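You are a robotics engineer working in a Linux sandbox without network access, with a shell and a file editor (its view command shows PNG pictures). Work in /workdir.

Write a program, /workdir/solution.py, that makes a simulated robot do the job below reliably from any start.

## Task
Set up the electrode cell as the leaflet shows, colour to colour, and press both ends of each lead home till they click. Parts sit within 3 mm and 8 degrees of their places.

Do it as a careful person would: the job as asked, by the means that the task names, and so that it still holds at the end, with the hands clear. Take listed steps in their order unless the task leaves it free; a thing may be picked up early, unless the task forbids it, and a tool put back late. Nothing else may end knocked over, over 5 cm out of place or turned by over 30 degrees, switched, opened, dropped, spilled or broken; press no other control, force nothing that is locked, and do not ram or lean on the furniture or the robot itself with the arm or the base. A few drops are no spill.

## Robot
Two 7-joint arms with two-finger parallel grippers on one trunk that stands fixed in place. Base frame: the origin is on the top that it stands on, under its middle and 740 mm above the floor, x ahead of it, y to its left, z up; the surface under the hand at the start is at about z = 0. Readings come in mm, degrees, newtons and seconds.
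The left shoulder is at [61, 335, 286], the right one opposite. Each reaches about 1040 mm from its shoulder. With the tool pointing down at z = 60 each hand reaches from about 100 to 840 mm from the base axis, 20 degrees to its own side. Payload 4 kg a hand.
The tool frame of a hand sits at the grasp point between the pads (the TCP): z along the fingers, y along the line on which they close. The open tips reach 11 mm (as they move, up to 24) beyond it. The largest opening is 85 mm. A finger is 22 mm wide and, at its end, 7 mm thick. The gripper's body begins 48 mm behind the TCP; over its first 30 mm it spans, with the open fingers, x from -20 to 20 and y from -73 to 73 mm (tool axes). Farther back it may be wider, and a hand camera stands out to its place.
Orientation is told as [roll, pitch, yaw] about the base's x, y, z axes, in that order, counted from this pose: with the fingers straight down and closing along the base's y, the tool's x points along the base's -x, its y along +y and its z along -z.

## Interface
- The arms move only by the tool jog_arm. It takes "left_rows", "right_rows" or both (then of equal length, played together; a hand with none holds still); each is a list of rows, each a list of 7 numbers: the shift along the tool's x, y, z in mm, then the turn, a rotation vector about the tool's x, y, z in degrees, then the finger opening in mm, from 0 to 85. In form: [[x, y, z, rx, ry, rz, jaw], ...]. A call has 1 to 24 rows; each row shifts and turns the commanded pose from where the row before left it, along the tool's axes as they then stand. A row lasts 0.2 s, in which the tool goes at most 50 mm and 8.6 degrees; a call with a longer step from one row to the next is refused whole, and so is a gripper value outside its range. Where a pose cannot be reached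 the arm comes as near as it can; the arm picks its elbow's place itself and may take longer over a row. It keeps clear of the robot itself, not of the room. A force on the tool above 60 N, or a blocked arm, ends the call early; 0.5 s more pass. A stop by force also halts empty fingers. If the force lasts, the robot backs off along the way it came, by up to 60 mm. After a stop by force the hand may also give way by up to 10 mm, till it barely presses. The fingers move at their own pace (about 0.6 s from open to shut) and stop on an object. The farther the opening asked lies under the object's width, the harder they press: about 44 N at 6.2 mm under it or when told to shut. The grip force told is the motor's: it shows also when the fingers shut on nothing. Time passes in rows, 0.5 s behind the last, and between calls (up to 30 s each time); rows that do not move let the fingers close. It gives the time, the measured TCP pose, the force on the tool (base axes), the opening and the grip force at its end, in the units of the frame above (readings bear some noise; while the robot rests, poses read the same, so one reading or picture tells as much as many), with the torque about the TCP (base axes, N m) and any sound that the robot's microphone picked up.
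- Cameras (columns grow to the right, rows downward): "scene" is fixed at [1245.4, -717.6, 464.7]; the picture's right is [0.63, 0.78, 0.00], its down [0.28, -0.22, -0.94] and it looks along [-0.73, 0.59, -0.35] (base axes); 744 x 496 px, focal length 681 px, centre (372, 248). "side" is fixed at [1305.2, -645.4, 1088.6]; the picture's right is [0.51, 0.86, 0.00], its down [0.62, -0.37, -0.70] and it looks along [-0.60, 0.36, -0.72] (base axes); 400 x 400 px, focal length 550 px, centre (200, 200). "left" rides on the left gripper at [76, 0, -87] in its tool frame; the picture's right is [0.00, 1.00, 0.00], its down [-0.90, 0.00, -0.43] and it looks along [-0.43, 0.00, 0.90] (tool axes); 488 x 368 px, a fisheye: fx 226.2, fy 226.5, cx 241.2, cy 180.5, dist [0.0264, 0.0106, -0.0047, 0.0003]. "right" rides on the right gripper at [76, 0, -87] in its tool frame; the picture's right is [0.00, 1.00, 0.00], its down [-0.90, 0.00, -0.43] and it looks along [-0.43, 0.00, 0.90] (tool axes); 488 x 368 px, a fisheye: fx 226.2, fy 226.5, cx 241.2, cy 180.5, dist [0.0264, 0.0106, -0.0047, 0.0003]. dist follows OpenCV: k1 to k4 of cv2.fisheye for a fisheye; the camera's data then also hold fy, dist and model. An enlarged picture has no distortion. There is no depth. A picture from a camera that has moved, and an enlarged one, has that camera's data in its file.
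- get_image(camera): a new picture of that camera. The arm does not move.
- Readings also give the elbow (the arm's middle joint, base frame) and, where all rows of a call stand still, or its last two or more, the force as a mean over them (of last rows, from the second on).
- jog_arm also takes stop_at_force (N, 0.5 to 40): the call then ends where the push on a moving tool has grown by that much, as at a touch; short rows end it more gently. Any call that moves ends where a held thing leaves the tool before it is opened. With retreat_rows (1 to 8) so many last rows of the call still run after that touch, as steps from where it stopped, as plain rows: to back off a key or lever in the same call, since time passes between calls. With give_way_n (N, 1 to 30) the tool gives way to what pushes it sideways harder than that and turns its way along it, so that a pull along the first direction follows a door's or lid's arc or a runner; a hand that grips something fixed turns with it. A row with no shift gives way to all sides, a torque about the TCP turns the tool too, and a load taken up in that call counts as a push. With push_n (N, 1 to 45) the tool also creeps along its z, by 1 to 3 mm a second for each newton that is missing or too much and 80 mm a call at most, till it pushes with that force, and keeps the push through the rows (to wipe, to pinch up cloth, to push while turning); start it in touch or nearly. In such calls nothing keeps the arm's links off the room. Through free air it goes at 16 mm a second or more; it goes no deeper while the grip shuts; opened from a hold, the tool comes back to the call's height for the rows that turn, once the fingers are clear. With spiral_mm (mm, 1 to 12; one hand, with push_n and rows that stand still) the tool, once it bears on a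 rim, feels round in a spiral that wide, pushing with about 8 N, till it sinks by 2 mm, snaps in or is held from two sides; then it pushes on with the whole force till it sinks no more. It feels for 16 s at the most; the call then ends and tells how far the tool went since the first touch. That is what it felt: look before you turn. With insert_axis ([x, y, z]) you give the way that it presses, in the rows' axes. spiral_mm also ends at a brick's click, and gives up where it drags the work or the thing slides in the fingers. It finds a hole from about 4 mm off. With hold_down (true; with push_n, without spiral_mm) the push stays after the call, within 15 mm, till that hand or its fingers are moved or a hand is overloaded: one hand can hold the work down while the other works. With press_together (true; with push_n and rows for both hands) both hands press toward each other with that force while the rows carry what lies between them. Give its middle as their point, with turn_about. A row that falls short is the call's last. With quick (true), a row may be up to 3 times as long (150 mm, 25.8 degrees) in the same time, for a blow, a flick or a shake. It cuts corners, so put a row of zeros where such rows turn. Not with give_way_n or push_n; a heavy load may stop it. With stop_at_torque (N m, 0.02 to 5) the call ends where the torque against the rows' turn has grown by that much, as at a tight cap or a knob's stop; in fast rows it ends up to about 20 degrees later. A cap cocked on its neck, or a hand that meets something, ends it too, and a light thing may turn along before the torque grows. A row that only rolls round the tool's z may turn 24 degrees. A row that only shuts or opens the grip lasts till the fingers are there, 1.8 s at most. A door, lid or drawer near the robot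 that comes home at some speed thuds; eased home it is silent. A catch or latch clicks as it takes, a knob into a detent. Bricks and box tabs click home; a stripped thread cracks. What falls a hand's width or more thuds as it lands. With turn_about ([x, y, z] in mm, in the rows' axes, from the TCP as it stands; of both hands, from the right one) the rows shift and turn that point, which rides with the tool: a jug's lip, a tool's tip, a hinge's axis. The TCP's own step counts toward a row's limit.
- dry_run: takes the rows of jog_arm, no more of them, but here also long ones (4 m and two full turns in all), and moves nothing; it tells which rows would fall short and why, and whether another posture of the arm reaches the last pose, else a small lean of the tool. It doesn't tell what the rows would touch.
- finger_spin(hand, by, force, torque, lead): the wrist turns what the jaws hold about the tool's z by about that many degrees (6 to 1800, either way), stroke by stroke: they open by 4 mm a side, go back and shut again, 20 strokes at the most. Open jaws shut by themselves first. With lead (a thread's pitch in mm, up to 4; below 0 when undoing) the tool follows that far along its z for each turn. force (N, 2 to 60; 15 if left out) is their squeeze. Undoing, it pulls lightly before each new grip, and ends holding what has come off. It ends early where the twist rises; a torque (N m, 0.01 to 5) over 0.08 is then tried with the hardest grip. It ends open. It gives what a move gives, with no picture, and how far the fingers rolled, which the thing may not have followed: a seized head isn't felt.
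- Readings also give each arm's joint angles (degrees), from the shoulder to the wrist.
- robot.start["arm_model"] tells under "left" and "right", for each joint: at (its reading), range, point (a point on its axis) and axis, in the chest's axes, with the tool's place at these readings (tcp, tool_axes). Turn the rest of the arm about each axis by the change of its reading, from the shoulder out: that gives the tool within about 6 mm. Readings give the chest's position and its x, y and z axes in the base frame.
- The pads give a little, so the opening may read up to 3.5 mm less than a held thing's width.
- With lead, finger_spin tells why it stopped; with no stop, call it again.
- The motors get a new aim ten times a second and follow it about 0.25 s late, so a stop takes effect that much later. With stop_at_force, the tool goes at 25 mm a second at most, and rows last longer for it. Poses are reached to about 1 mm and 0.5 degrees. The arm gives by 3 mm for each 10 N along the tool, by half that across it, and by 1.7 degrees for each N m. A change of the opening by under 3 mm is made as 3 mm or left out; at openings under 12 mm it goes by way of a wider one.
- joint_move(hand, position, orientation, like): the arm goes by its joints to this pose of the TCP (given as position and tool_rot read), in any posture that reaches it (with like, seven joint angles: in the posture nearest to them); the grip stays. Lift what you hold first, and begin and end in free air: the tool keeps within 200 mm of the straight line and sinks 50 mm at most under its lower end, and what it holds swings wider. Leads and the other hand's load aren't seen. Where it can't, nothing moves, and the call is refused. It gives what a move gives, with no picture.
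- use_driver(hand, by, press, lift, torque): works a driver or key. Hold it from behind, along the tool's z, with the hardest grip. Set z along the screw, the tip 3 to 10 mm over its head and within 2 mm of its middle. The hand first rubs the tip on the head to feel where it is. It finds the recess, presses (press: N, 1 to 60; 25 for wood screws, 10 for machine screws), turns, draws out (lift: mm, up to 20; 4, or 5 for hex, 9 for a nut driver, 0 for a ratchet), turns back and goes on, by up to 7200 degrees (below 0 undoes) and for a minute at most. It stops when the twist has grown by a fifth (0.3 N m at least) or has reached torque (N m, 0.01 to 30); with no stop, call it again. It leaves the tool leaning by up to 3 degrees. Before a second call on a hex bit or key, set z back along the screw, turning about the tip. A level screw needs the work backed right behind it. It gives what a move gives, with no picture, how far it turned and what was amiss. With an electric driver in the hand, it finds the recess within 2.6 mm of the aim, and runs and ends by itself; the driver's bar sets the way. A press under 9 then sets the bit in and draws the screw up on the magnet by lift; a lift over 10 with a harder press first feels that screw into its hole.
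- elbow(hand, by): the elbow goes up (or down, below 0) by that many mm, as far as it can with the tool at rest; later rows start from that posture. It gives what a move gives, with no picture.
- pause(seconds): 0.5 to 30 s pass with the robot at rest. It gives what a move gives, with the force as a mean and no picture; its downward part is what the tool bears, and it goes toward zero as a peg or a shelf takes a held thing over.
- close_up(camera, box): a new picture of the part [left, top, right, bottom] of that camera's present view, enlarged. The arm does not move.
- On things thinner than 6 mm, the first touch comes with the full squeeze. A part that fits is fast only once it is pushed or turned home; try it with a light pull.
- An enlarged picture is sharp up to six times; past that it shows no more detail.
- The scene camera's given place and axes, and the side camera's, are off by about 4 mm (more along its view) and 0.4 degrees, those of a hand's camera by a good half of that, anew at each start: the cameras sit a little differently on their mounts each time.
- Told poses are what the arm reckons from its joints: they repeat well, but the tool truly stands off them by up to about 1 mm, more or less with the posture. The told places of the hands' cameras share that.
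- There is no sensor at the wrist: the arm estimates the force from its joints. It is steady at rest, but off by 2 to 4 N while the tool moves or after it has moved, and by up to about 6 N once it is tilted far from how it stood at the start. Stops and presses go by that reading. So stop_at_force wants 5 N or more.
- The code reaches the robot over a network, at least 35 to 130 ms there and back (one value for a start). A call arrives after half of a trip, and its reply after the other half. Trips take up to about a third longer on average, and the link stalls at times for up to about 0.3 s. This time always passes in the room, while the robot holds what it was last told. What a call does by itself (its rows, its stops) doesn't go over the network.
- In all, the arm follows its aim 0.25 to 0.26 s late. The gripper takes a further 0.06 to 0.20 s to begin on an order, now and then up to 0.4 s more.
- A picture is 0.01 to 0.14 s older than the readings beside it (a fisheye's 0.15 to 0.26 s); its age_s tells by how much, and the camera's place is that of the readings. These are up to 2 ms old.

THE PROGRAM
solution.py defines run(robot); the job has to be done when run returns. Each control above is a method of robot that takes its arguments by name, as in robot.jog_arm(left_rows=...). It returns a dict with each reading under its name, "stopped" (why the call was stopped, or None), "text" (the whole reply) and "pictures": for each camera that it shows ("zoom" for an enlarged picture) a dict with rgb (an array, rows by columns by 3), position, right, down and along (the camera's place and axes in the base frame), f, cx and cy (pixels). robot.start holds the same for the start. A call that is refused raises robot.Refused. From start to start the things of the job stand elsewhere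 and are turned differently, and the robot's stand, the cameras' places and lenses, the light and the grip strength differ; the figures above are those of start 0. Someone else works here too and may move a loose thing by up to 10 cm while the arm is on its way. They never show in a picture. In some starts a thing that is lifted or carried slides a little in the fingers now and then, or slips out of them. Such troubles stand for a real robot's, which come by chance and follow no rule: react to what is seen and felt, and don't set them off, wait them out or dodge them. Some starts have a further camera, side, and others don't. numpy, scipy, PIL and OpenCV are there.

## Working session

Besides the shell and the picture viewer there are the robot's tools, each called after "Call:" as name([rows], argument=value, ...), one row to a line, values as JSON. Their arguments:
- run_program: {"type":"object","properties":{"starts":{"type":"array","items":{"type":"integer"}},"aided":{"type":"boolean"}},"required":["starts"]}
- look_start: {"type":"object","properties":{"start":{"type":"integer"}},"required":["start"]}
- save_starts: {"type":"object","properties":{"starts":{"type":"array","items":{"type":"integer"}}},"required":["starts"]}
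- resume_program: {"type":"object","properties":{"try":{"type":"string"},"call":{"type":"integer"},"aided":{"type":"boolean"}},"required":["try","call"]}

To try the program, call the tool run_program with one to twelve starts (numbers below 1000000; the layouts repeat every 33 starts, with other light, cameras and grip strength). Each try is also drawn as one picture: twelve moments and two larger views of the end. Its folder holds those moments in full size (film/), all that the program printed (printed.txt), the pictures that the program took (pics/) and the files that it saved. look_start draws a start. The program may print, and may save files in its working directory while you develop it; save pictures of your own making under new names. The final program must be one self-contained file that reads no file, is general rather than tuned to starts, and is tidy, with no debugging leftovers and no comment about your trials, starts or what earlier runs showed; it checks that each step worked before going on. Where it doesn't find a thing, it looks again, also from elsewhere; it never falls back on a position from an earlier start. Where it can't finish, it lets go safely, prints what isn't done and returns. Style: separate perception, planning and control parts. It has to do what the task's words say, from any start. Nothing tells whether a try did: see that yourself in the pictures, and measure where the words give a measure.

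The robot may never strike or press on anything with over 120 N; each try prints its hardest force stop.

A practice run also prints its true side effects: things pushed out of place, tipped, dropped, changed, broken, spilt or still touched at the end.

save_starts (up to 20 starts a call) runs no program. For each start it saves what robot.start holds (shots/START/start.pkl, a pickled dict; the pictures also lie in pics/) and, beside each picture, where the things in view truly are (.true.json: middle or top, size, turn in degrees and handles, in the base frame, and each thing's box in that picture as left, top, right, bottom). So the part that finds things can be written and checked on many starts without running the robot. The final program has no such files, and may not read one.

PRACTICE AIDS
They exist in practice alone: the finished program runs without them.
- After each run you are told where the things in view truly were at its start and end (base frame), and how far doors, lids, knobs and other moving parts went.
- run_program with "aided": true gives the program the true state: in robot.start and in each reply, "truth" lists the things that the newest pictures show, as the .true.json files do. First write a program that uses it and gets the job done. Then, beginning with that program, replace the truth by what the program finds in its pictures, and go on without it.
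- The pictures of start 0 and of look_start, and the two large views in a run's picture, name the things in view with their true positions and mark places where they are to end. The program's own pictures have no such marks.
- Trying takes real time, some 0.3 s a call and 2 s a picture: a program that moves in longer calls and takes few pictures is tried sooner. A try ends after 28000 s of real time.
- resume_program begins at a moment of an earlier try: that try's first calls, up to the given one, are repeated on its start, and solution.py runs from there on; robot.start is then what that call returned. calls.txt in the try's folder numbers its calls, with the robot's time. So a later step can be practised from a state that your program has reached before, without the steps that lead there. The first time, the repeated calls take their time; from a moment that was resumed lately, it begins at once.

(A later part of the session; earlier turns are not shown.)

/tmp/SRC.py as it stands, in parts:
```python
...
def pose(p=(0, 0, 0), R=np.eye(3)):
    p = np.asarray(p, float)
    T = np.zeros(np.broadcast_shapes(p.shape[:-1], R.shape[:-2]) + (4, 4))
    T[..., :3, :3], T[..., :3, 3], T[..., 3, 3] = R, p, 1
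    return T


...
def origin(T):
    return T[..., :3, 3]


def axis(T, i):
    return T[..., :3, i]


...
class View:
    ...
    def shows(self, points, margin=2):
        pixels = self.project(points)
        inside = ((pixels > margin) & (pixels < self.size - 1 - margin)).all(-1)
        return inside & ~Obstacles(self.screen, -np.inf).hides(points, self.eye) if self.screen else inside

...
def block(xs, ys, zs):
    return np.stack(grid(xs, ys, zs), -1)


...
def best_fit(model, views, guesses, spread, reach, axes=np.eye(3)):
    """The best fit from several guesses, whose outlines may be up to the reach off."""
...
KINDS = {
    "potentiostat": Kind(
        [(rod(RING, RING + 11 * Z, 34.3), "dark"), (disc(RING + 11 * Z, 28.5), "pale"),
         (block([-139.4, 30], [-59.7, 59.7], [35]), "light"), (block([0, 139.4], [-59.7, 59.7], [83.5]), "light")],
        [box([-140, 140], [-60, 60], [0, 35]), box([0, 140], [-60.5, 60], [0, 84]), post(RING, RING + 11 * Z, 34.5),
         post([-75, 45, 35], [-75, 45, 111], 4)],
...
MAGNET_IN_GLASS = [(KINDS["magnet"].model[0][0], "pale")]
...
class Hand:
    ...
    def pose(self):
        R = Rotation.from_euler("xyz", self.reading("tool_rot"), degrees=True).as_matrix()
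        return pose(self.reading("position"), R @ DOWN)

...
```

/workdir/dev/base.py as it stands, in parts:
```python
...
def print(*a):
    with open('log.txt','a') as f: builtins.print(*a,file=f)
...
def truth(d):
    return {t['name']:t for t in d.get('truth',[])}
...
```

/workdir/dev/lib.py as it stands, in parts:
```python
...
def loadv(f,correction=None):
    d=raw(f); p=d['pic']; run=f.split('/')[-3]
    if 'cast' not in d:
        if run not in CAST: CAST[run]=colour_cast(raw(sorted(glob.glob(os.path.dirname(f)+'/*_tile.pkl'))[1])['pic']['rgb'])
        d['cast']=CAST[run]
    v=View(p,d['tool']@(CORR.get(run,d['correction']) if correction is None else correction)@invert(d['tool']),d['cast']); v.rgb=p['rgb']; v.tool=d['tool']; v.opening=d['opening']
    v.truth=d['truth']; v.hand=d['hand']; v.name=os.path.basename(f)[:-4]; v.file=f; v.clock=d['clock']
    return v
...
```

View /tmp/v.png

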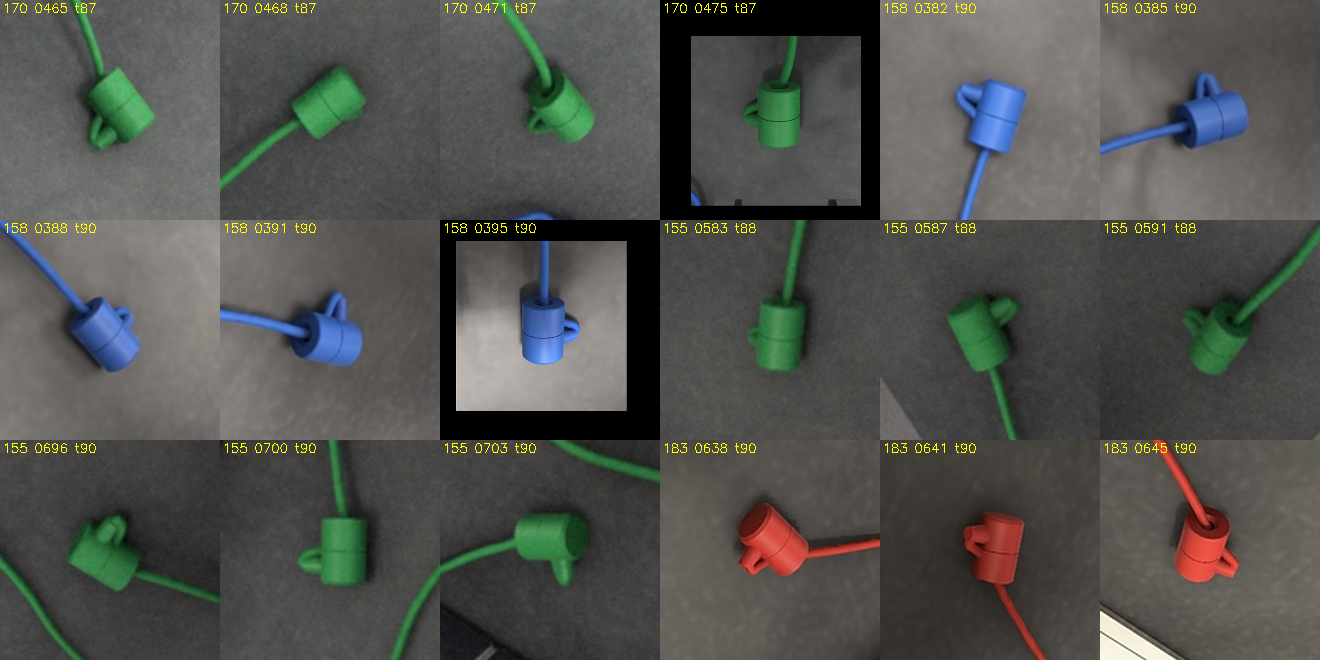

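```bash
cd /workdir && dev/lo.sh 067 158 690 698 | grep -v "share\|ends" | cut -c1-200 | head -14; grep "^>" runs/067_start162/log.txt | grep -E "take|drag|attempt" | cut -c1-130 | sed -n '4,14p'; cat > dev/t55.py <<'EOF'
exec(open('/workdir/dev/l.py').read())
for f in sorted(glob.glob('/workdir/runs/067_start162/v/v0[12]*inspect-magnet.pkl'))[:22]:
    v=loadv(f); t=np.array(v.truth['stirring magnet']['centre'],float); T=pose(t-5.5*Z+[1,-1,0])
    if not v.shows(t[None]).all(): 
        c=v.eye+axis(v.camera,2)*((v.eye[2]-40)/-axis(v.camera,2)[2]); T=pose(c-5*Z); tag='false'
    else: tag='true'
    print(v.name[:5],tag,origin(T),[round(best_fit(m,[v],T@pose(block([-4,4],[-4,4],[0])),(4,4,1,.3,.3,.01),6)[1],2) for m in (KINDS['magnet'].model,MAGNET_IN_GLASS)])
EOF
python3 dev/t55.py; sed -n '/^def plan_route/,/^def plan_view/p' src/d_motion.py
```

```text
  #690 t1141.3 r18 [232.1, 239.8, 164.2] [13, -1, -150] F [1.1, -0.7, 0.1] o 21.5  ['stops so far: 1, the hardest at 60 N']
>     no route right [230.5 239.9 165.1] [310.7 171.5 161.9]
>     no route right [230.5 239.9 165.1] [288.5 148.1 152.7]
>     no route right [230.5 239.9 165.1] [280.3 121.6 133.8]
>     no route right [230.5 239.9 165.1] [288.5  99.1 110.3]
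>     no route right [230.5 239.9 165.1] [340.6 118.4 229.1]
>     no route right [230.5 239.9 165.1] [373.  133.4 225.9]
>     no route right [230.5 239.9 165.1] [405.4 134.4 210.6]
>     no route right [230.5 239.9 165.1] [316.9  93.4 219.3]
>     no route right [230.5 239.9 165.1] [380.   49.7 311.3]
>     no route right [230.5 239.9 165.1] [413.4  65.1 308. ]
>     no route right [230.5 239.9 165.1] [355.6  23.9 301.2]
>     no route right [230.5 239.9 165.1] [346.6  -5.3 280.4]
> #692 inspect_end blue connector = True [286.4 231.1   7.3]z[-0.64, 0.77, 0.0]y39.2 d[-0.3 -0.1 -0.3] true#692 [287, 232, 10] y35 t88 cpu13
>#102 attempt magnet TROUBLE the magnet has slipped out true#102 [426, -169, 46] y59 t132
>#186 attempt magnet TROUBLE the magnet isn't found true#186 [417, -167, 41] y31 t180
>#257 attempt magnet TROUBLE the magnet isn't found true#257 [417, -167, 41] y31 t180
>#323 attempt magnet TROUBLE the magnet isn't found true#323 [417, -167, 41] y31 t180
>#386 attempt magnet TROUBLE the magnet isn't found true#386 [417, -167, 41] y31 t180
>#447 attempt magnet TROUBLE the magnet isn't found true#447 [417, -167, 41] y31 t180
>#504 attempt magnet TROUBLE the magnet isn't found true#504 [417, -167, 41] y31 t180
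>#570 attempt magnet TROUBLE the magnet isn't found true#570 [417, -167, 41] y31 t180
>#636 attempt magnet TROUBLE the magnet isn't found true#636 [417, -167, 41] y31 t180
>#705 attempt magnet TROUBLE the magnet isn't found true#705 [417, -167, 41] y31 t180
v0111 true [ 418.  -168.    35.5] [np.float64(0.3), np.float64(0.51)]
v0114 true [ 418.  -168.    35.5] [np.float64(0.52), np.float64(0.74)]
v0117 true [ 418.  -168.    35.5] [np.float64(0.35), np.float64(0.54)]
v0120 false [376.98 -49.35  35.  ] [np.float64(0.04), np.float64(0.12)]
v0135 true [ 418.  -168.    35.5] [np.float64(0.38), np.float64(0.73)]
v0138 true [ 418.  -168.    35.5] [np.float64(0.51), np.float64(0.75)]
v0141 true [ 418.  -168.    35.5] [np.float64(0.38), np.float64(0.65)]
v0144 false [ 650.9  -125.45   35.  ] [np.float64(0.01), np.float64(0.04)]
v0147 false [ 630.27 -163.81   35.  ] [np.float64(0.01), np.float64(0.04)]
v0150 false [627.53 -71.64  35.  ] [np.float64(0.14), np.float64(0.18)]
v0153 false [633.17 -79.31  35.  ] [np.float64(0.08), np.float64(0.18)]
v0168 true [ 418.  -168.    35.5] [np.float64(0.31), np.float64(0.52)]
v0171 true [ 418.  -168.    35.5] [np.float64(0.49), np.float64(0.71)]
v0174 true [ 418.  -168.    35.5] [np.float64(0.34), np.float64(0.55)]
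v0177 false [470.82 -69.38  35.  ] [np.float64(0.16), np.float64(0.22)]
v0180 false [471.74 -42.77  35.  ] [np.float64(0.04), np.float64(0.14)]
v0183 false [627.23 -50.66  35.  ] [np.float64(0.15), np.float64(0.22)]
v0186 false [428.3  -77.99  35.  ] [np.float64(0.19), np.float64(0.21)]
v0204 false [ 237.35 -175.12   35.  ] [np.float64(0.21), np.float64(0.32)]
v0214 false [419.47 -76.96  35.  ] [np.float64(0.0), np.float64(0.0)]
v0218 false [ 628.26 -182.14   35.  ] [np.float64(0.13), np.float64(0.17)]
v0221 false [ 633.68 -136.09   35.  ] [np.float64(0.01), np.float64(0.04)]
def plan_route(arm, world, spheres, start, q, stations, posture, cruise):
    """Ways to the first of the stations, from where the arm can go on through the others.

    Each way is a list of legs: (poses, None) for rows, (pose, joint angles) for a joint move.
    """
    goal = stations[0]
    onward = np.concatenate([[goal]] + [straight(a, b) for a, b in zip(stations, stations[1:])])
    need = np.minimum(12.0, world.room(np.array([start, goal]), spheres) - 1)
    below = max((spheres[1] - spheres[0] @ T[2, :3]).max() for T in (start, goal))
    lowest = max(min(start[2, 3], goal[2, 3]), cruise + below)
    heights = [lowest] + [h for h in (110, 160, 200, 240, 290, 350, 420, 480) if h > lowest + 15]

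    def clear(tools, track=None):
        off = origin(tools)[:, None] - origin(np.array([start, goal]))
        wanted = need + 0.15 * norm(off[..., :2]) + np.minimum(0.15 * abs(off[..., 2]), np.maximum(2 - need, 0))
        wanted = np.minimum(12.0, wanted.min(1))
        return ((world.room(tools, spheres) >= wanted).all()
                and (track is None or world.clearance(*arm.spheres(track)).min() > -8))

    def vertical(A, B):
        return straight(A, B, 20) if gap(A, B)[0] > 1e-6 else np.zeros((0, 4, 4))

    for long_way in (False, True):
        tries = 0
        for height in heights:
            A, B = arm.raised(start, height), arm.raised(goal, height)
            count = int(np.ceil(max(1, gap(A, B)[0] / 21, swing(A, B, 1.0, long_way)[1] / 4)))
            s = np.arange(1, count + 1) / count
            across = pose(origin(A) + s[:, None] * (origin(B) - origin(A)), swing(A, B, s, long_way)[0])
            legs = [vertical(start, A), across, vertical(B, goal)]
            if tries < 2 and clear(np.concatenate(legs)):
                tries += 1
                rows = np.concatenate([leg[::-2][::-1] for leg in legs])
                track = arm.follow(q, np.concatenate([rows, onward]))
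                if track is not None and world.clearance(*arm.spheres(track)).min() > -8:
                    yield [(rows, None)]
                    break
    for height, detours in [*((height, 0) for height in heights), *((height, 40) for height in heights[1::2])]:
        A, B = arm.raised(start, height), arm.raised(goal, height)
        up, down = vertical(start, A), vertical(B, goal)
        rise, sink = arm.follow(q, [start, *up]), arm.follow(arm.solve(goal, posture, 12)[0], [goal, *vertical(goal, B)])
        if rise is None or sink is None or not clear(np.concatenate([[goal], up, down])):
            continue
        bends = np.random.default_rng(0).normal(0, 0.35, (detours, 7)) if detours else np.zeros((1, 7))
        for bend in bends[np.argsort(norm(bends))]:
            track = np.linspace(rise[-1], sink[-1], 49) + bend * abs(np.sin(np.linspace(0, np.pi, 49)))[:, None] ** 0.7
            tools = arm.forward(track)[0]
            if (not detours or arm.slack(track[3:-3]).min() > 5) and clear(tools[1:-1], track):
                chord = np.linspace(origin(A), origin(B), 49)
                wide = norm(origin(tools) - chord).max() > 140 or tools[:, 2, 3].min() < min(A[2, 3], B[2, 3]) - 35
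                spans = [(i, i + 5) for i in range(3, 44, 8)] if detours else [(12, 25), (28, 41)] if wide else []
                stops = [i + abs(track[i:j, 5]).clip(0, 0.3).argmax() for i, j in spans]          # not with a straight wrist
                yield [(up, None), *((tools[i], track[i]) for i in stops), (B, sink[-1]), (down, None)]
                break


def plan_escape(arm, world, spheres, q):
    """For an arm that finds no way on: a joint move to somewhere near, higher up and with its joints more free.
    Gives the pose and the posture, or None if there is little to gain."""
    track = np.linspace(q, q + np.random.default_rng(0).normal(0, 0.25, (400, 7)), 9, axis=1)
    tools = arm.forward(track)[0]
    room, height = world.room(tools, spheres), tools[..., 2, 3]
    slack = np.minimum(arm.slack(track).min(-1), np.degrees(abs(track[..., 5])))
    freedom = np.minimum(slack, 35) + np.minimum(height, 330) / 20 - norm(origin(tools - tools[0, 0])) / 40
    safe = (room > min(room[0, 0] - 1, 25)) & (height > height[0, 0] - 3) & (world.clearance(*arm.spheres(track)) > -8)
    gain = (freedom[:, -1] - freedom[:, 0]) * safe.all(1)
    return (tools[gain.argmax(), -1], track[gain.argmax(), -1]) if gain.max() > 10 else None


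def plan_view(arm, world, q, target, distance, steepness=(90, 75, 60), avoid=(), dislike=None, spare=18.0):
```

```bash
cd /workdir; wc -l src/*.py; cat src/i_job.py
```

```text
   204 src/a_geometry.py
   290 src/b_view.py
   378 src/c_things.py
   241 src/d_motion.py
   442 src/e_plan.py
   203 src/f_hand.py
   342 src/g_observer.py
   344 src/h_worker.py
   198 src/i_job.py
  2642 total


# ======================================================================================
# The job
# ======================================================================================

class Job:
    ATTEMPTS = 10                       # for each part
    PATIENCE = 2600                     # seconds after which nothing is tried again

    def __init__(self, robot):
        link = Link(robot)
        open_side = np.sign(robot.start["pictures"]["scene"]["position"][1])
        self.hand, other_hand = (Hand(link, name) for name in ("left", "right")[::int(open_side)])
        self.scene = Scene(open_side)
        self.observer = Observer(self.hand, self.scene)
        self.helper = Helper(other_hand, self.hand, self.scene)
        self.worker = Worker(self.hand, self.helper, self.scene, self.observer)

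    def prepare(self):
        """Take the other arm out of the way and get to know the table."""
        scene, observer = self.scene, self.observer
        for hand in (self.helper.hand, self.hand):
            hand.go(hand.arm.raised(hand.aim, 380))
        self.helper.park()
        self.helper.hand.cast = self.hand.link.colour_cast(self.helper.hand.name)
        tiles = observer.survey()
        scene.note("leaflet", find_leaflet(tiles, scene.open_side)[0])
        observer.sketch(["potentiostat", "holder", "lid", "glass", "magnet", *PLUGS, *CONNECTORS], tiles)
        observer.locate("potentiostat")
        observer.calibrate()
        observer.locate("potentiostat")
        observer.align_scene_camera()
        observer.locate("holder")

    def rearrange(self, name, direct, toll):
        """Move a part to a handier spot, if that saves more than the toll on the direct cost; tells whether it was moved."""
        scene, arm = self.scene, self.hand.arm
        toll += 8 * scene.is_overlaid(name)               # it would be as hard to take anywhere
        if direct <= 5 + toll:
            return False
        poses, onward = handy_poses(arm, scene, name)
        fetch = plan_fetch(arm, scene, name, poses, onward)
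        least, ideal = min(direct, fetch.cost + toll), max(onward.min(initial=20), 4) + toll
        if sort_of(name) in TAILS and least > ideal + 4:
            hoist = plan_hoist(arm, scene, name, self.observer.inspect_cord(name))
            if hoist.cost + ideal < least:
                self.worker.hoist(name, hoist)
                return True
        if least < direct:
            self.worker.fetch(name, fetch)
        return least < direct

    def shake_out(self, colour):
        """Lift a lead whole by its plug and lay it out afresh; if the plug lies badly for that, move it by its cable."""
        scene, arm, name = self.scene, self.hand.arm, f"{colour} plug"
        try:
            self.observer.locate(name)
            plan = plan_fetch(arm, scene, name, *handy_poses(arm, scene, name))
            hoist = plan_hoist(arm, scene, name, self.observer.inspect_cord(name)) if plan.cost > 7 else Hoist()
            if hoist.cost < plan.cost + 4:
                self.worker.hoist(name, hoist)
            elif plan.cost < np.inf:
                self.worker.fetch(name, plan, whole=True)
        except SETBACKS:
            self.worker.put_back(name)

    def unwedge(self):
        """A connector that is jammed on a fold of its cable springs away at a touch, unless its lead is held."""
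        for _ in range(4):
            for name in CONNECTORS:
                with suppress(*SETBACKS):
                    self.observer.locate(name)
            if not self.scene.wedged:
                return
            self.shake_out(colour_of(min(self.scene.wedged)))

    def pick(self, name):
        """Take a part so that it can be put in; one that lies awkwardly is first moved."""
        scene, arm, plan = self.scene, self.hand.arm, Plan()
        for toll in (2, 4, 6, np.inf):
            if name == "glass":
                self.observer.locate_glass()
            elif name not in [f"{colour} electrode" for colour in scene.racked]:
                self.observer.locate(name)
            if name == "magnet" and not is_upright(scene.poses[name]):
                self.worker.drag(*plan_topple(arm, scene))
                continue
            plan = Plan() if name in scene.doubtful and toll < np.inf else plan_install(arm, scene, name)
            if not self.rearrange(name, plan.cost, toll):
                break
            plan = Plan()
        if plan.cost == np.inf:
            raise Beyond(f"the hand can't get at the {name}")
        self.worker.take(name, plan)
        return plan

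    def put_in(self, name, plan):
        """Put the held part in, at the third go if need be, each time in another way; tells whether it clicked."""
        try:
            for _ in range(2):
                with suppress(Trouble):
                    return self.worker.insert(name, plan)
                self.worker.check_grip(name)
                plan = self.worker.replan(name)
            return self.worker.insert(name, plan)
        finally:
            if name in CONNECTORS:
                self.helper.park()

    def centre_magnet(self):
        scene = self.scene
        for _ in range(10):
            if is_upright(scene.poses["magnet"]) and gap(scene.poses["magnet"], scene.seat("magnet"))[0] < 1.9:
                return
            self.worker.drag(*plan_nudge(self.hand.arm, scene))
            if not self.observer.check("magnet"):
                break
        raise Trouble("the magnet doesn't get to the middle of the glass")

    def attempt(self, name, again):
        """One try at bringing a part to its seat. After a failed one, things may be elsewhere: even in their seats."""
        scene, observer, sort, clicked = self.scene, self.observer, sort_of(name), False
        if sort == "plug":
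            observer.find_sockets()
        elif again and name == "glass":
            observer.locate("potentiostat")
        elif again and sort == "electrode" and scene.racked:
            observer.locate("holder")
        if not (again and observer.check(name)):
            plan = self.pick(name)
            if sort == "connector" and other_end(name) not in scene.seated:
                self.worker.lay_out(name, plan)
            clicked = self.put_in(name, plan)
            if not observer.check(name):
                raise Trouble(f"the {name} isn't in its seat")
        if sort in TAILS and (not clicked or scene.is_proud(name)):
            if not (self.worker.press_home(name) and observer.check(name)):
                raise Trouble(f"the {name} doesn't click")
        if name == "magnet":
            self.centre_magnet()
        scene.seated.add(name)
        scene.misses.clear()

    def install(self, names, urgency=lambda name: 0, failures=0):
        """Bring parts to their seats, the most urgent first, trying again after each trouble."""
        failures = dict.fromkeys(names, failures)
        while failures:
            name = min(failures, key=lambda one: (failures[one] // 2, -urgency(one)))
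            try:
                self.attempt(name, failures[name] > 0)
                del failures[name]
            except SETBACKS as setback:
                self.worker.put_back(name)
                failures[name] += 1
                if failures[name] == self.ATTEMPTS or self.hand.link.readings["clock"] > self.PATIENCE:
                    raise
                if isinstance(setback, Beyond) and name in CONNECTORS and other_end(name) not in self.scene.seated:
                    self.shake_out(colour_of(name))

    def plug_urgency(self, name):
        """First come plugs that lie where the other cables will hang; else these lie best if the nearest to the cell is first."""
        x, y, _ = origin(invert(self.scene.poses["potentiostat"]) @ self.scene.poses.get(name, pose()))
        return 1000 + y if x > -150 and y > -160 and name in self.scene.poses else -SOCKETS[colour_of(name)]

    def do(self):
        scene = self.scene
        self.prepare()
        for name in SEATS:
            if sort_of(name) not in TAILS:
                self.install([name])
        self.unwedge()
        self.install(CONNECTORS)
        self.observer.sketch(PLUGS, self.observer.survey())
        self.install(PLUGS, self.plug_urgency)
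        for name in CONNECTORS + PLUGS:
            if not self.observer.check(name) or scene.is_proud(name):
                scene.seated.remove(name)
                self.install([name], failures=1)

    def undone(self):
        return [name for name in SEATS if name not in self.scene.seated]

    def withdraw(self):
        """Take both hands well clear."""
        with suppress(Trouble):
            self.observer.stand_over(np.array([350, 200 * self.scene.open_side, 0.0]), 520, (90, 75, 60), spare=340)


def run(robot):
    job = Job(robot)
    try:
        job.do()
    except SETBACKS as setback:
        print(f"Given up: {setback}.")
    job.withdraw()
    if job.undone():
        print("Not done:", ", ".join(job.undone()))
```

```bash
cd /workdir; cat src/h_worker.py
```

```text
class Helper:
    """The other hand. It waits out of the way, looks from the side at a connector that is being put on,
    frees a kinked cable, and holds the potentiostat while a plug is pushed in."""

    def __init__(self, hand, working_hand, scene):
        self.hand, self.working_hand, self.scene = hand, working_hand, scene

    def world(self, without=(), closely=False):
        world = self.scene.obstacles(without, other_arm=False)
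        world.solids += self.working_hand.solids(closely)
        return world

    def travel(self, stations, posture):
        try:
            return self.hand.travel(self.world(), stations, posture, self.scene.cruise())
        finally:
            self.scene.other_arm = self.hand.solids()

    def park(self):
        hand, world = self.hand, self.world()
        tools = pose([300, -270 * self.scene.open_side, 500], DOWN @ turn(Z, np.arange(0, 360, 30.0)))
        postures, cost = hand.arm.best_postures(tools[:, None], world)
        cost += squeeze(world.room(tools, hand_spheres(85)) - 20) + abs(postures - hand.joints).max(-1)
        any(self.travel([tools[i]], postures[i]) for i in cheapest(cost)[:4])

    def look(self, target, **wishes):
        """A picture of a place at the working hand's fingertips, if there is a way to see it."""
        hand = self.hand
        for distance in (270, 350):
            for tool, posture in plan_view(hand.arm, self.world(), hand.joints, target, distance, (40, 55, 30), spare=70, **wishes):
                if self.travel([tool], posture):
                    return hand.picture(target, 45)
        return None

    def unthread(self, connector):
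        """Pinch the cable below the connector that the working hand holds up, and tug it out of the bore."""
        hand, way = self.hand, -axis(connector, 2)
        hand.grip(STRADDLE)
        for tool, posture in plan_pinch(hand.arm, self.world(closely=True), connector):
            if self.travel([backed(tool, HOVER), tool], posture):
                if hand.feel(tool, 5):
                    hand.grip(0)
                    hand.press(shifted(tool, 7.5 * way), way, hand.force, 6, 1)
                    hand.grip(STRADDLE)
                hand.go(backed(tool, HOVER), 15)
                break
        self.park()

    @contextmanager
    def holding(self, advance):
        """Bear down on the potentiostat, clear of the working hand as that goes on by the advance."""
        hand, scene = self.hand, self.scene
        try:
            hand.grip(0)
            room = self.world(["potentiostat"])
            room.solids += placed(pose(advance), self.working_hand.solids())
            places = carry(scene.poses["potentiostat"], block([30, 70, 110], [15, 40], [84]))
            for tool, posture in plan_touch(hand.arm, room, places):
                if self.travel([backed(tool, 30), tool], posture):
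                    if not hand.feel(backed(tool, -6), 2.5):
                        hand.hold_down(25)
                    break
            yield
        finally:
            hand.go(backed(hand.aim, 40), 15)
            self.park()


class Worker:
    """Takes parts and puts them where they belong."""

    def __init__(self, hand, helper, scene, observer):
        self.hand, self.helper, self.scene, self.observer = hand, helper, scene, observer
        self.held = None                # the part's pose in the tool frame
        self.source = None              # the tool pose and the posture at which it was taken
        self.width = 0.0                # and the opening then

    def travel(self, stations, posture, world=None, cruise=None):
        if not self.hand.travel(world or self.scene.obstacles(), stations, posture, self.scene.cruise() if cruise is None else cruise):
            self.scene.misses.append(stations[-1])
            raise Trouble("the hand finds no way")

    @contextmanager
    def gripping(self, tool, gape):
        """Come the last of the way to a pose with open fingers; should the grip go wrong, open and back out."""
        hand = self.hand
        try:
            hand.feel(hand.line_up(tool, axis(tool, 2), (36, 20)))
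            if gap(hand.pose, tool)[0] > 2.5:
                raise Trouble("something is under the fingers")
            yield
        except Trouble:
            self.scene.misses.append(tool)
            if hand.jaw < gape:
                hand.feel(tool)
                hand.grip(gape)
            hand.go(backed(tool, HOVER), 10)
            raise

    def lift(self, height):
        """Go straight up, unless what is held is caught on something."""
        top = shifted(self.hand.aim, height * Z)
        if not any(self.hand.feel(top, 5, 12) for _ in range(2)):
            raise Trouble("the load is caught")

    def take(self, name, plan):
        """Grip a part and lift it clear."""
        hand, scene, how = self.hand, self.scene, HANDLING[sort_of(name)]
        expected = scene.poses[name]
        tool = expected @ plan.grasp
        hand.grip(plan.gape)
        self.travel([backed(tool, HOVER), tool], plan.pick_posture)
        if not self.observer.refine(name):
            scene.misses.append(tool)
            raise Trouble(f"the {name} isn't where it was")
        tool = shifted(tool, (origin(scene.poses[name]) - origin(expected)) * [1, 1, 0])
        with self.gripping(tool, plan.gape):
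            hand.grip(how.hold)
            if not how.width - 3.5 < hand.opening < how.width + 1.5 + plan.gape - how.gape:
                raise Trouble(f"the fingers don't hold the {name}")
            held, self.width = centred(name, invert(hand.pose) @ scene.poses[name]), min(hand.opening, how.width)
            self.lift(how.lift + 10)
        self.held, self.source, hand.load = held, (tool, plan.pick_posture), load_spheres(name, held)
        del scene.poses[name]
        scene.unrack(name)
        self.check_grip(name)

    def holds(self, name):
        """Whether the part is in the fingers; if it has slipped out, it is taken to lie below them."""
        how = HANDLING[sort_of(name)]
        if self.held is not None and self.hand.opening < (how.width + how.hold) / 2 - 0.5:
            self.scene.lose(name, origin(self.hand.pose @ self.held))
            self.held = self.hand.load = None
        return self.held is not None

    def check_grip(self, name):
        if not self.holds(name):
            raise Trouble(f"the {name} has slipped out")
        if name != "magnet" and self.hand.opening < self.width - 2:
            raise Trouble(f"the {name} has slid to the edge of the pads")

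    def let_go(self, name, opening):
        """Open and back out. Then open so that no cable stays in the fingers."""
        hand = self.hand
        self.scene.poses[name] = hand.pose @ self.held
        hand.grip(opening)
        self.held = hand.load = None
        hand.go(backed(hand.aim, 20), 7)
        hand.go(backed(hand.aim, 30))
        if sort_of(name) in TAILS:
            hand.grip(45)

    def drop_magnet(self):
        """The glass leaves the fingers barely room to open: close them again to feel whether the magnet has dropped."""
        hand, how = self.hand, HANDLING["magnet"]
        for wider in (0, 4, 9, 9):
            hand.grip(how.leave + wider)
            hand.rest()
            hand.grip(how.hold - 2)
            if hand.opening < how.hold + 2:
                return
            hand.go(backed(hand.aim, wider / 3))
        raise Trouble("the magnet stays in the fingers")

    def put_down(self, name, tool, posture):
        """Carry the held part to a free spot, where the tool has this pose, and leave it there."""
        hand, lift = self.hand, HANDLING[sort_of(name)].lift
        self.travel([shifted(tool, (lift + 10) * Z), tool], posture, self.scene.tethered(name))
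        if not self.holds(name):
            raise Trouble(f"the {name} has slipped out")
        with suppress(Trouble):                           # a part that has swung in the fingers touches early
            hand.feel(shifted(hand.line_up(tool, -Z, (lift + 4, lift)), -1.5 * Z), 2)
        hand.ease(-Z)
        self.let_go(name, hand.opening + 12)

    def put_back(self, name):
        """Leave the part where it was taken from; if there is no way there, below the hand."""
        with suppress(Trouble):
            if self.holds(name):
                self.put_down(name, *self.source)
        if self.holds(name):
            self.hand.feel(shifted(self.hand.aim, (self.source[0][2, 3] - self.hand.aim[2, 3]) * Z), 5)
            self.let_go(name, self.hand.opening + 12)

    def fetch(self, name, plan, whole=False):
        """Move a part to a free spot; if it is the end of a lead, perhaps with the whole of that."""
        self.take(name, plan)
        if whole:
            self.lay_out(name, plan)
        self.put_down(name, plan.goal @ invert(self.held), plan.place_posture)
        if not whole:
            self.scene.laid.append((name, plan.goal))

    def hoist(self, name, plan):
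        """Lift an end of a lead by its cable, and lay it out elsewhere."""
        hand, scene = self.hand, self.scene
        hand.grip(CORD_GAPE)
        self.travel([backed(plan.tool, HOVER), plan.tool], plan.pick_posture)
        with self.gripping(plan.tool, CORD_GAPE):
            hand.grip(0)
            self.lift(50)
            if hand.opening < 0.8:
                raise Trouble("the fingers don't hold the cable")
        try:
            world, height = scene.tethered(name, plan.hang - 2 * KINDS[name].size, [name]), max(plan.hang + 60, 190)
            hand.feel(hand.arm.raised(hand.aim, height), 5, 12)
            hand.load = np.array([[*(hand.aim[2, :3] * -depth + 20 * Z), 15] for depth in np.arange(15, plan.hang - 15, 20)])
            self.travel([hand.arm.raised(plan.touchdown, height), plan.touchdown, plan.release], plan.place_posture, world, 0)
            hand.rest(1.5)
            hand.feel(plan.touchdown, 5, 10)
            hand.feel(plan.release, 5, 10)
        finally:
            scene.lose(name, origin(hand.pose) + origin(plan.touchdown - plan.release) * 0.7)
            hand.load = None
            hand.grip(30)
            hand.go(backed(hand.aim, 50), 15)

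    def lay_out(self, name, plan):
        """Lift a lead clear by the end that is held, and let its other end down in the open, slowly so that it
        doesn't swing. Otherwise that end would be dragged against the potentiostat."""
        hand, scene, other = self.hand, self.scene, other_end(name)
        for stops, posture in plan_layout(hand.arm, scene, name, self.held, plan):
            if hand.travel(scene.obstacles(), stops, posture, scene.cruise()):
                for stop, tool in enumerate(stops[1:]):
                    self.check_grip(name)
                    if stop == 2 and name in scene.threaded:
                        self.helper.unthread(hand.pose @ self.held)
                    hand.go(tool, 14)
                    scene.poses[other] = pose(carry(tool @ self.held, DROOP[sort_of(name)]) * [1, 1, 0]) @ KINDS[other].rests[0].attitude
                    scene.lifted.add(colour_of(name))
                return self.check_grip(name)

    def present(self, name, plan):
        """Carry the held part to just before its seat. Gives the tool pose at which it is in there, and the way in."""
        scene, observer, how = self.scene, self.observer, HANDLING[sort_of(name)]
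        for _ in range(3):
            tool, way = plan.goal @ invert(self.held), -axis(plan.goal, 2)
            self.travel([shifted(tool, -(how.entry + STANDOFF) * way), tool], plan.place_posture, scene.tethered(name))
            self.check_grip(name)
            seat, before = scene.seat(name), self.held
            self.held = observer.sight(name, before, self.helper) if sort_of(name) in TAILS else observer.in_hand(name, before)
            self.hand.load = load_spheres(name, self.held)
            if np.less(gap(before, self.held), (6, 6)).all():
                return shifted(plan.goal, origin(scene.seat(name) - seat)) @ invert(self.held), way
            plan = self.replan(name)
        raise Trouble(f"the {name} keeps moving in the fingers")

    def replan(self, name):
        """A way into its seat for a part as it is held now."""
        plan = plan_seat(self.hand.arm, self.scene, name, invert(self.held), self.hand.joints)
        if plan.cost == np.inf:
            raise Trouble(f"the {name} has moved in the fingers")
        return plan

    def steadied(self, name, advance):
        return self.helper.holding(advance) if sort_of(name) == "plug" else nullcontext()

    def insert(self, name, plan):
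        """Carry the held part to its seat, put it in and let go. Tells whether it clicked."""
        hand, how = self.hand, HANDLING[sort_of(name)]
        tool, way = self.present(name, plan)
        start, clicks = hand.aim, hand.link.clicks
        with self.steadied(name, origin(tool - start)):
            try:
                (self.mate if sort_of(name) in TAILS else self.push_in)(name, tool, way)
            except Trouble:
                self.scene.misses.append(tool)
                hand.go(start, 5)
                raise
            self.let_go(name, hand.jaw if name == "magnet" else how.leave)
        return hand.link.clicks > clicks

    def push_in(self, name, tool, way):
        """Take the tool along the way to the pose at which the held part is in its seat."""
        hand, how = self.hand, HANDLING[sort_of(name)]
        home = hand.line_up(tool, way, (how.entry + 9, how.entry + 3))
        if name == "magnet":
            hand.feel(home, 2)
        else:
            hand.feel(shifted(home, 4 * way), 2)
            if origin(tool - hand.pose) @ way > 2:
                hand.seek(way)
            hand.ease(way)
        if origin(tool - hand.pose) @ way > 2.5:
            raise Trouble(f"the {name} doesn't go in")
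        if name == "magnet":
            self.drop_magnet()

    def mate(self, name, tool, way):
        """Find the seat of the held end by light touches round where it is expected, and a last firm one, and push it in."""
        hand, how = self.hand, HANDLING[sort_of(name)]
        inside, clicks = 0.8 * how.entry + 0.3, hand.link.clicks
        for touch, force in [*enumerate([6] * (4 if name in CONNECTORS else 8)), (0, 22)]:
            goal = shifted(tool, frame(way, X + Z) @ heading(137.5 * touch) * 1.15 * np.sqrt(touch))
            hand.go(shifted(goal, -(how.entry + 13) * way), 5)
            hand.go(shifted(hand.line_up(goal, way, (how.entry + 8, how.entry + 3)), -(how.entry + 1.5) * way))
            idle = hand.force
            hand.press(shifted(goal, -(inside - 1) * way), way, idle, force, 1.5)
            self.check_grip(name)
            if origin(goal - hand.pose) @ way < inside:
                hand.press(shifted(goal, 4 * way), way, idle, 30)
                hand.rest()
                if hand.link.clicks == clicks and (name in PLUGS or (idle - hand.force) @ way < 6):
                    break                                 # a loop of cable has got in between, or it has slipped past
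                return hand.ease(way)
            hand.go(shifted(hand.aim, -10 * way), 5)
        raise Trouble(f"the {name} doesn't go in")

    def press_home(self, name):
        """Press on an end that is in its seat; tells whether it clicked, or is as far in as it goes."""
        hand, way, clicks = self.hand, -axis(self.scene.seat(name), 2), self.hand.link.clicks
        gape, hold = (18, 7) if sort_of(name) == "plug" else (0, 0)
        hand.grip(gape)
        for tool, posture in plan_press(hand.arm, self.scene, name):
            start = shifted(tool, -max(12, self.scene.standout(name) + 8) * way)
            if hand.travel(self.scene.obstacles(), [backed(start, HOVER), start], posture, self.scene.cruise()):
                with self.steadied(name, origin(tool - hand.pose)):
                    with self.gripping(start, gape):
                        hand.grip(hold)
                    firm = hand.press(shifted(tool, 7 * way), way, hand.force, 32)
                    hand.rest()
                    hand.go(shifted(hand.pose, -4 * way), 5)
                    hand.grip(gape)
                    hand.go(backed(hand.aim, HOVER), 10)
                return firm or hand.link.clicks > clicks
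        return False

    def drag(self, opening, start, end, posture):
        """Touch the magnet's top with a fingertip, and drag it along. One that leans is touched early."""
        hand = self.hand
        hand.grip(opening)
        self.travel([backed(start, HOVER), start], posture)
        aim, idle = hand.line_up(start, axis(start, 2), (52, 46)), hand.force
        hand.feel(backed(aim, -3), 2)
        if -3 < hand.pose[2, 3] - start[2, 3] < 14:
            hand.press(shifted(start, -3 * Z), -Z, idle, 5, 1)
            for _ in range(4):
                rest = origin(end - hand.pose) * [1, 1, 0]
                if norm(rest) > 0.5:
                    hand.go(shifted(hand.aim, rest), 2)
        hand.go(backed(hand.aim, 8), 4)
        hand.go(backed(hand.aim, HOVER), 15)
```

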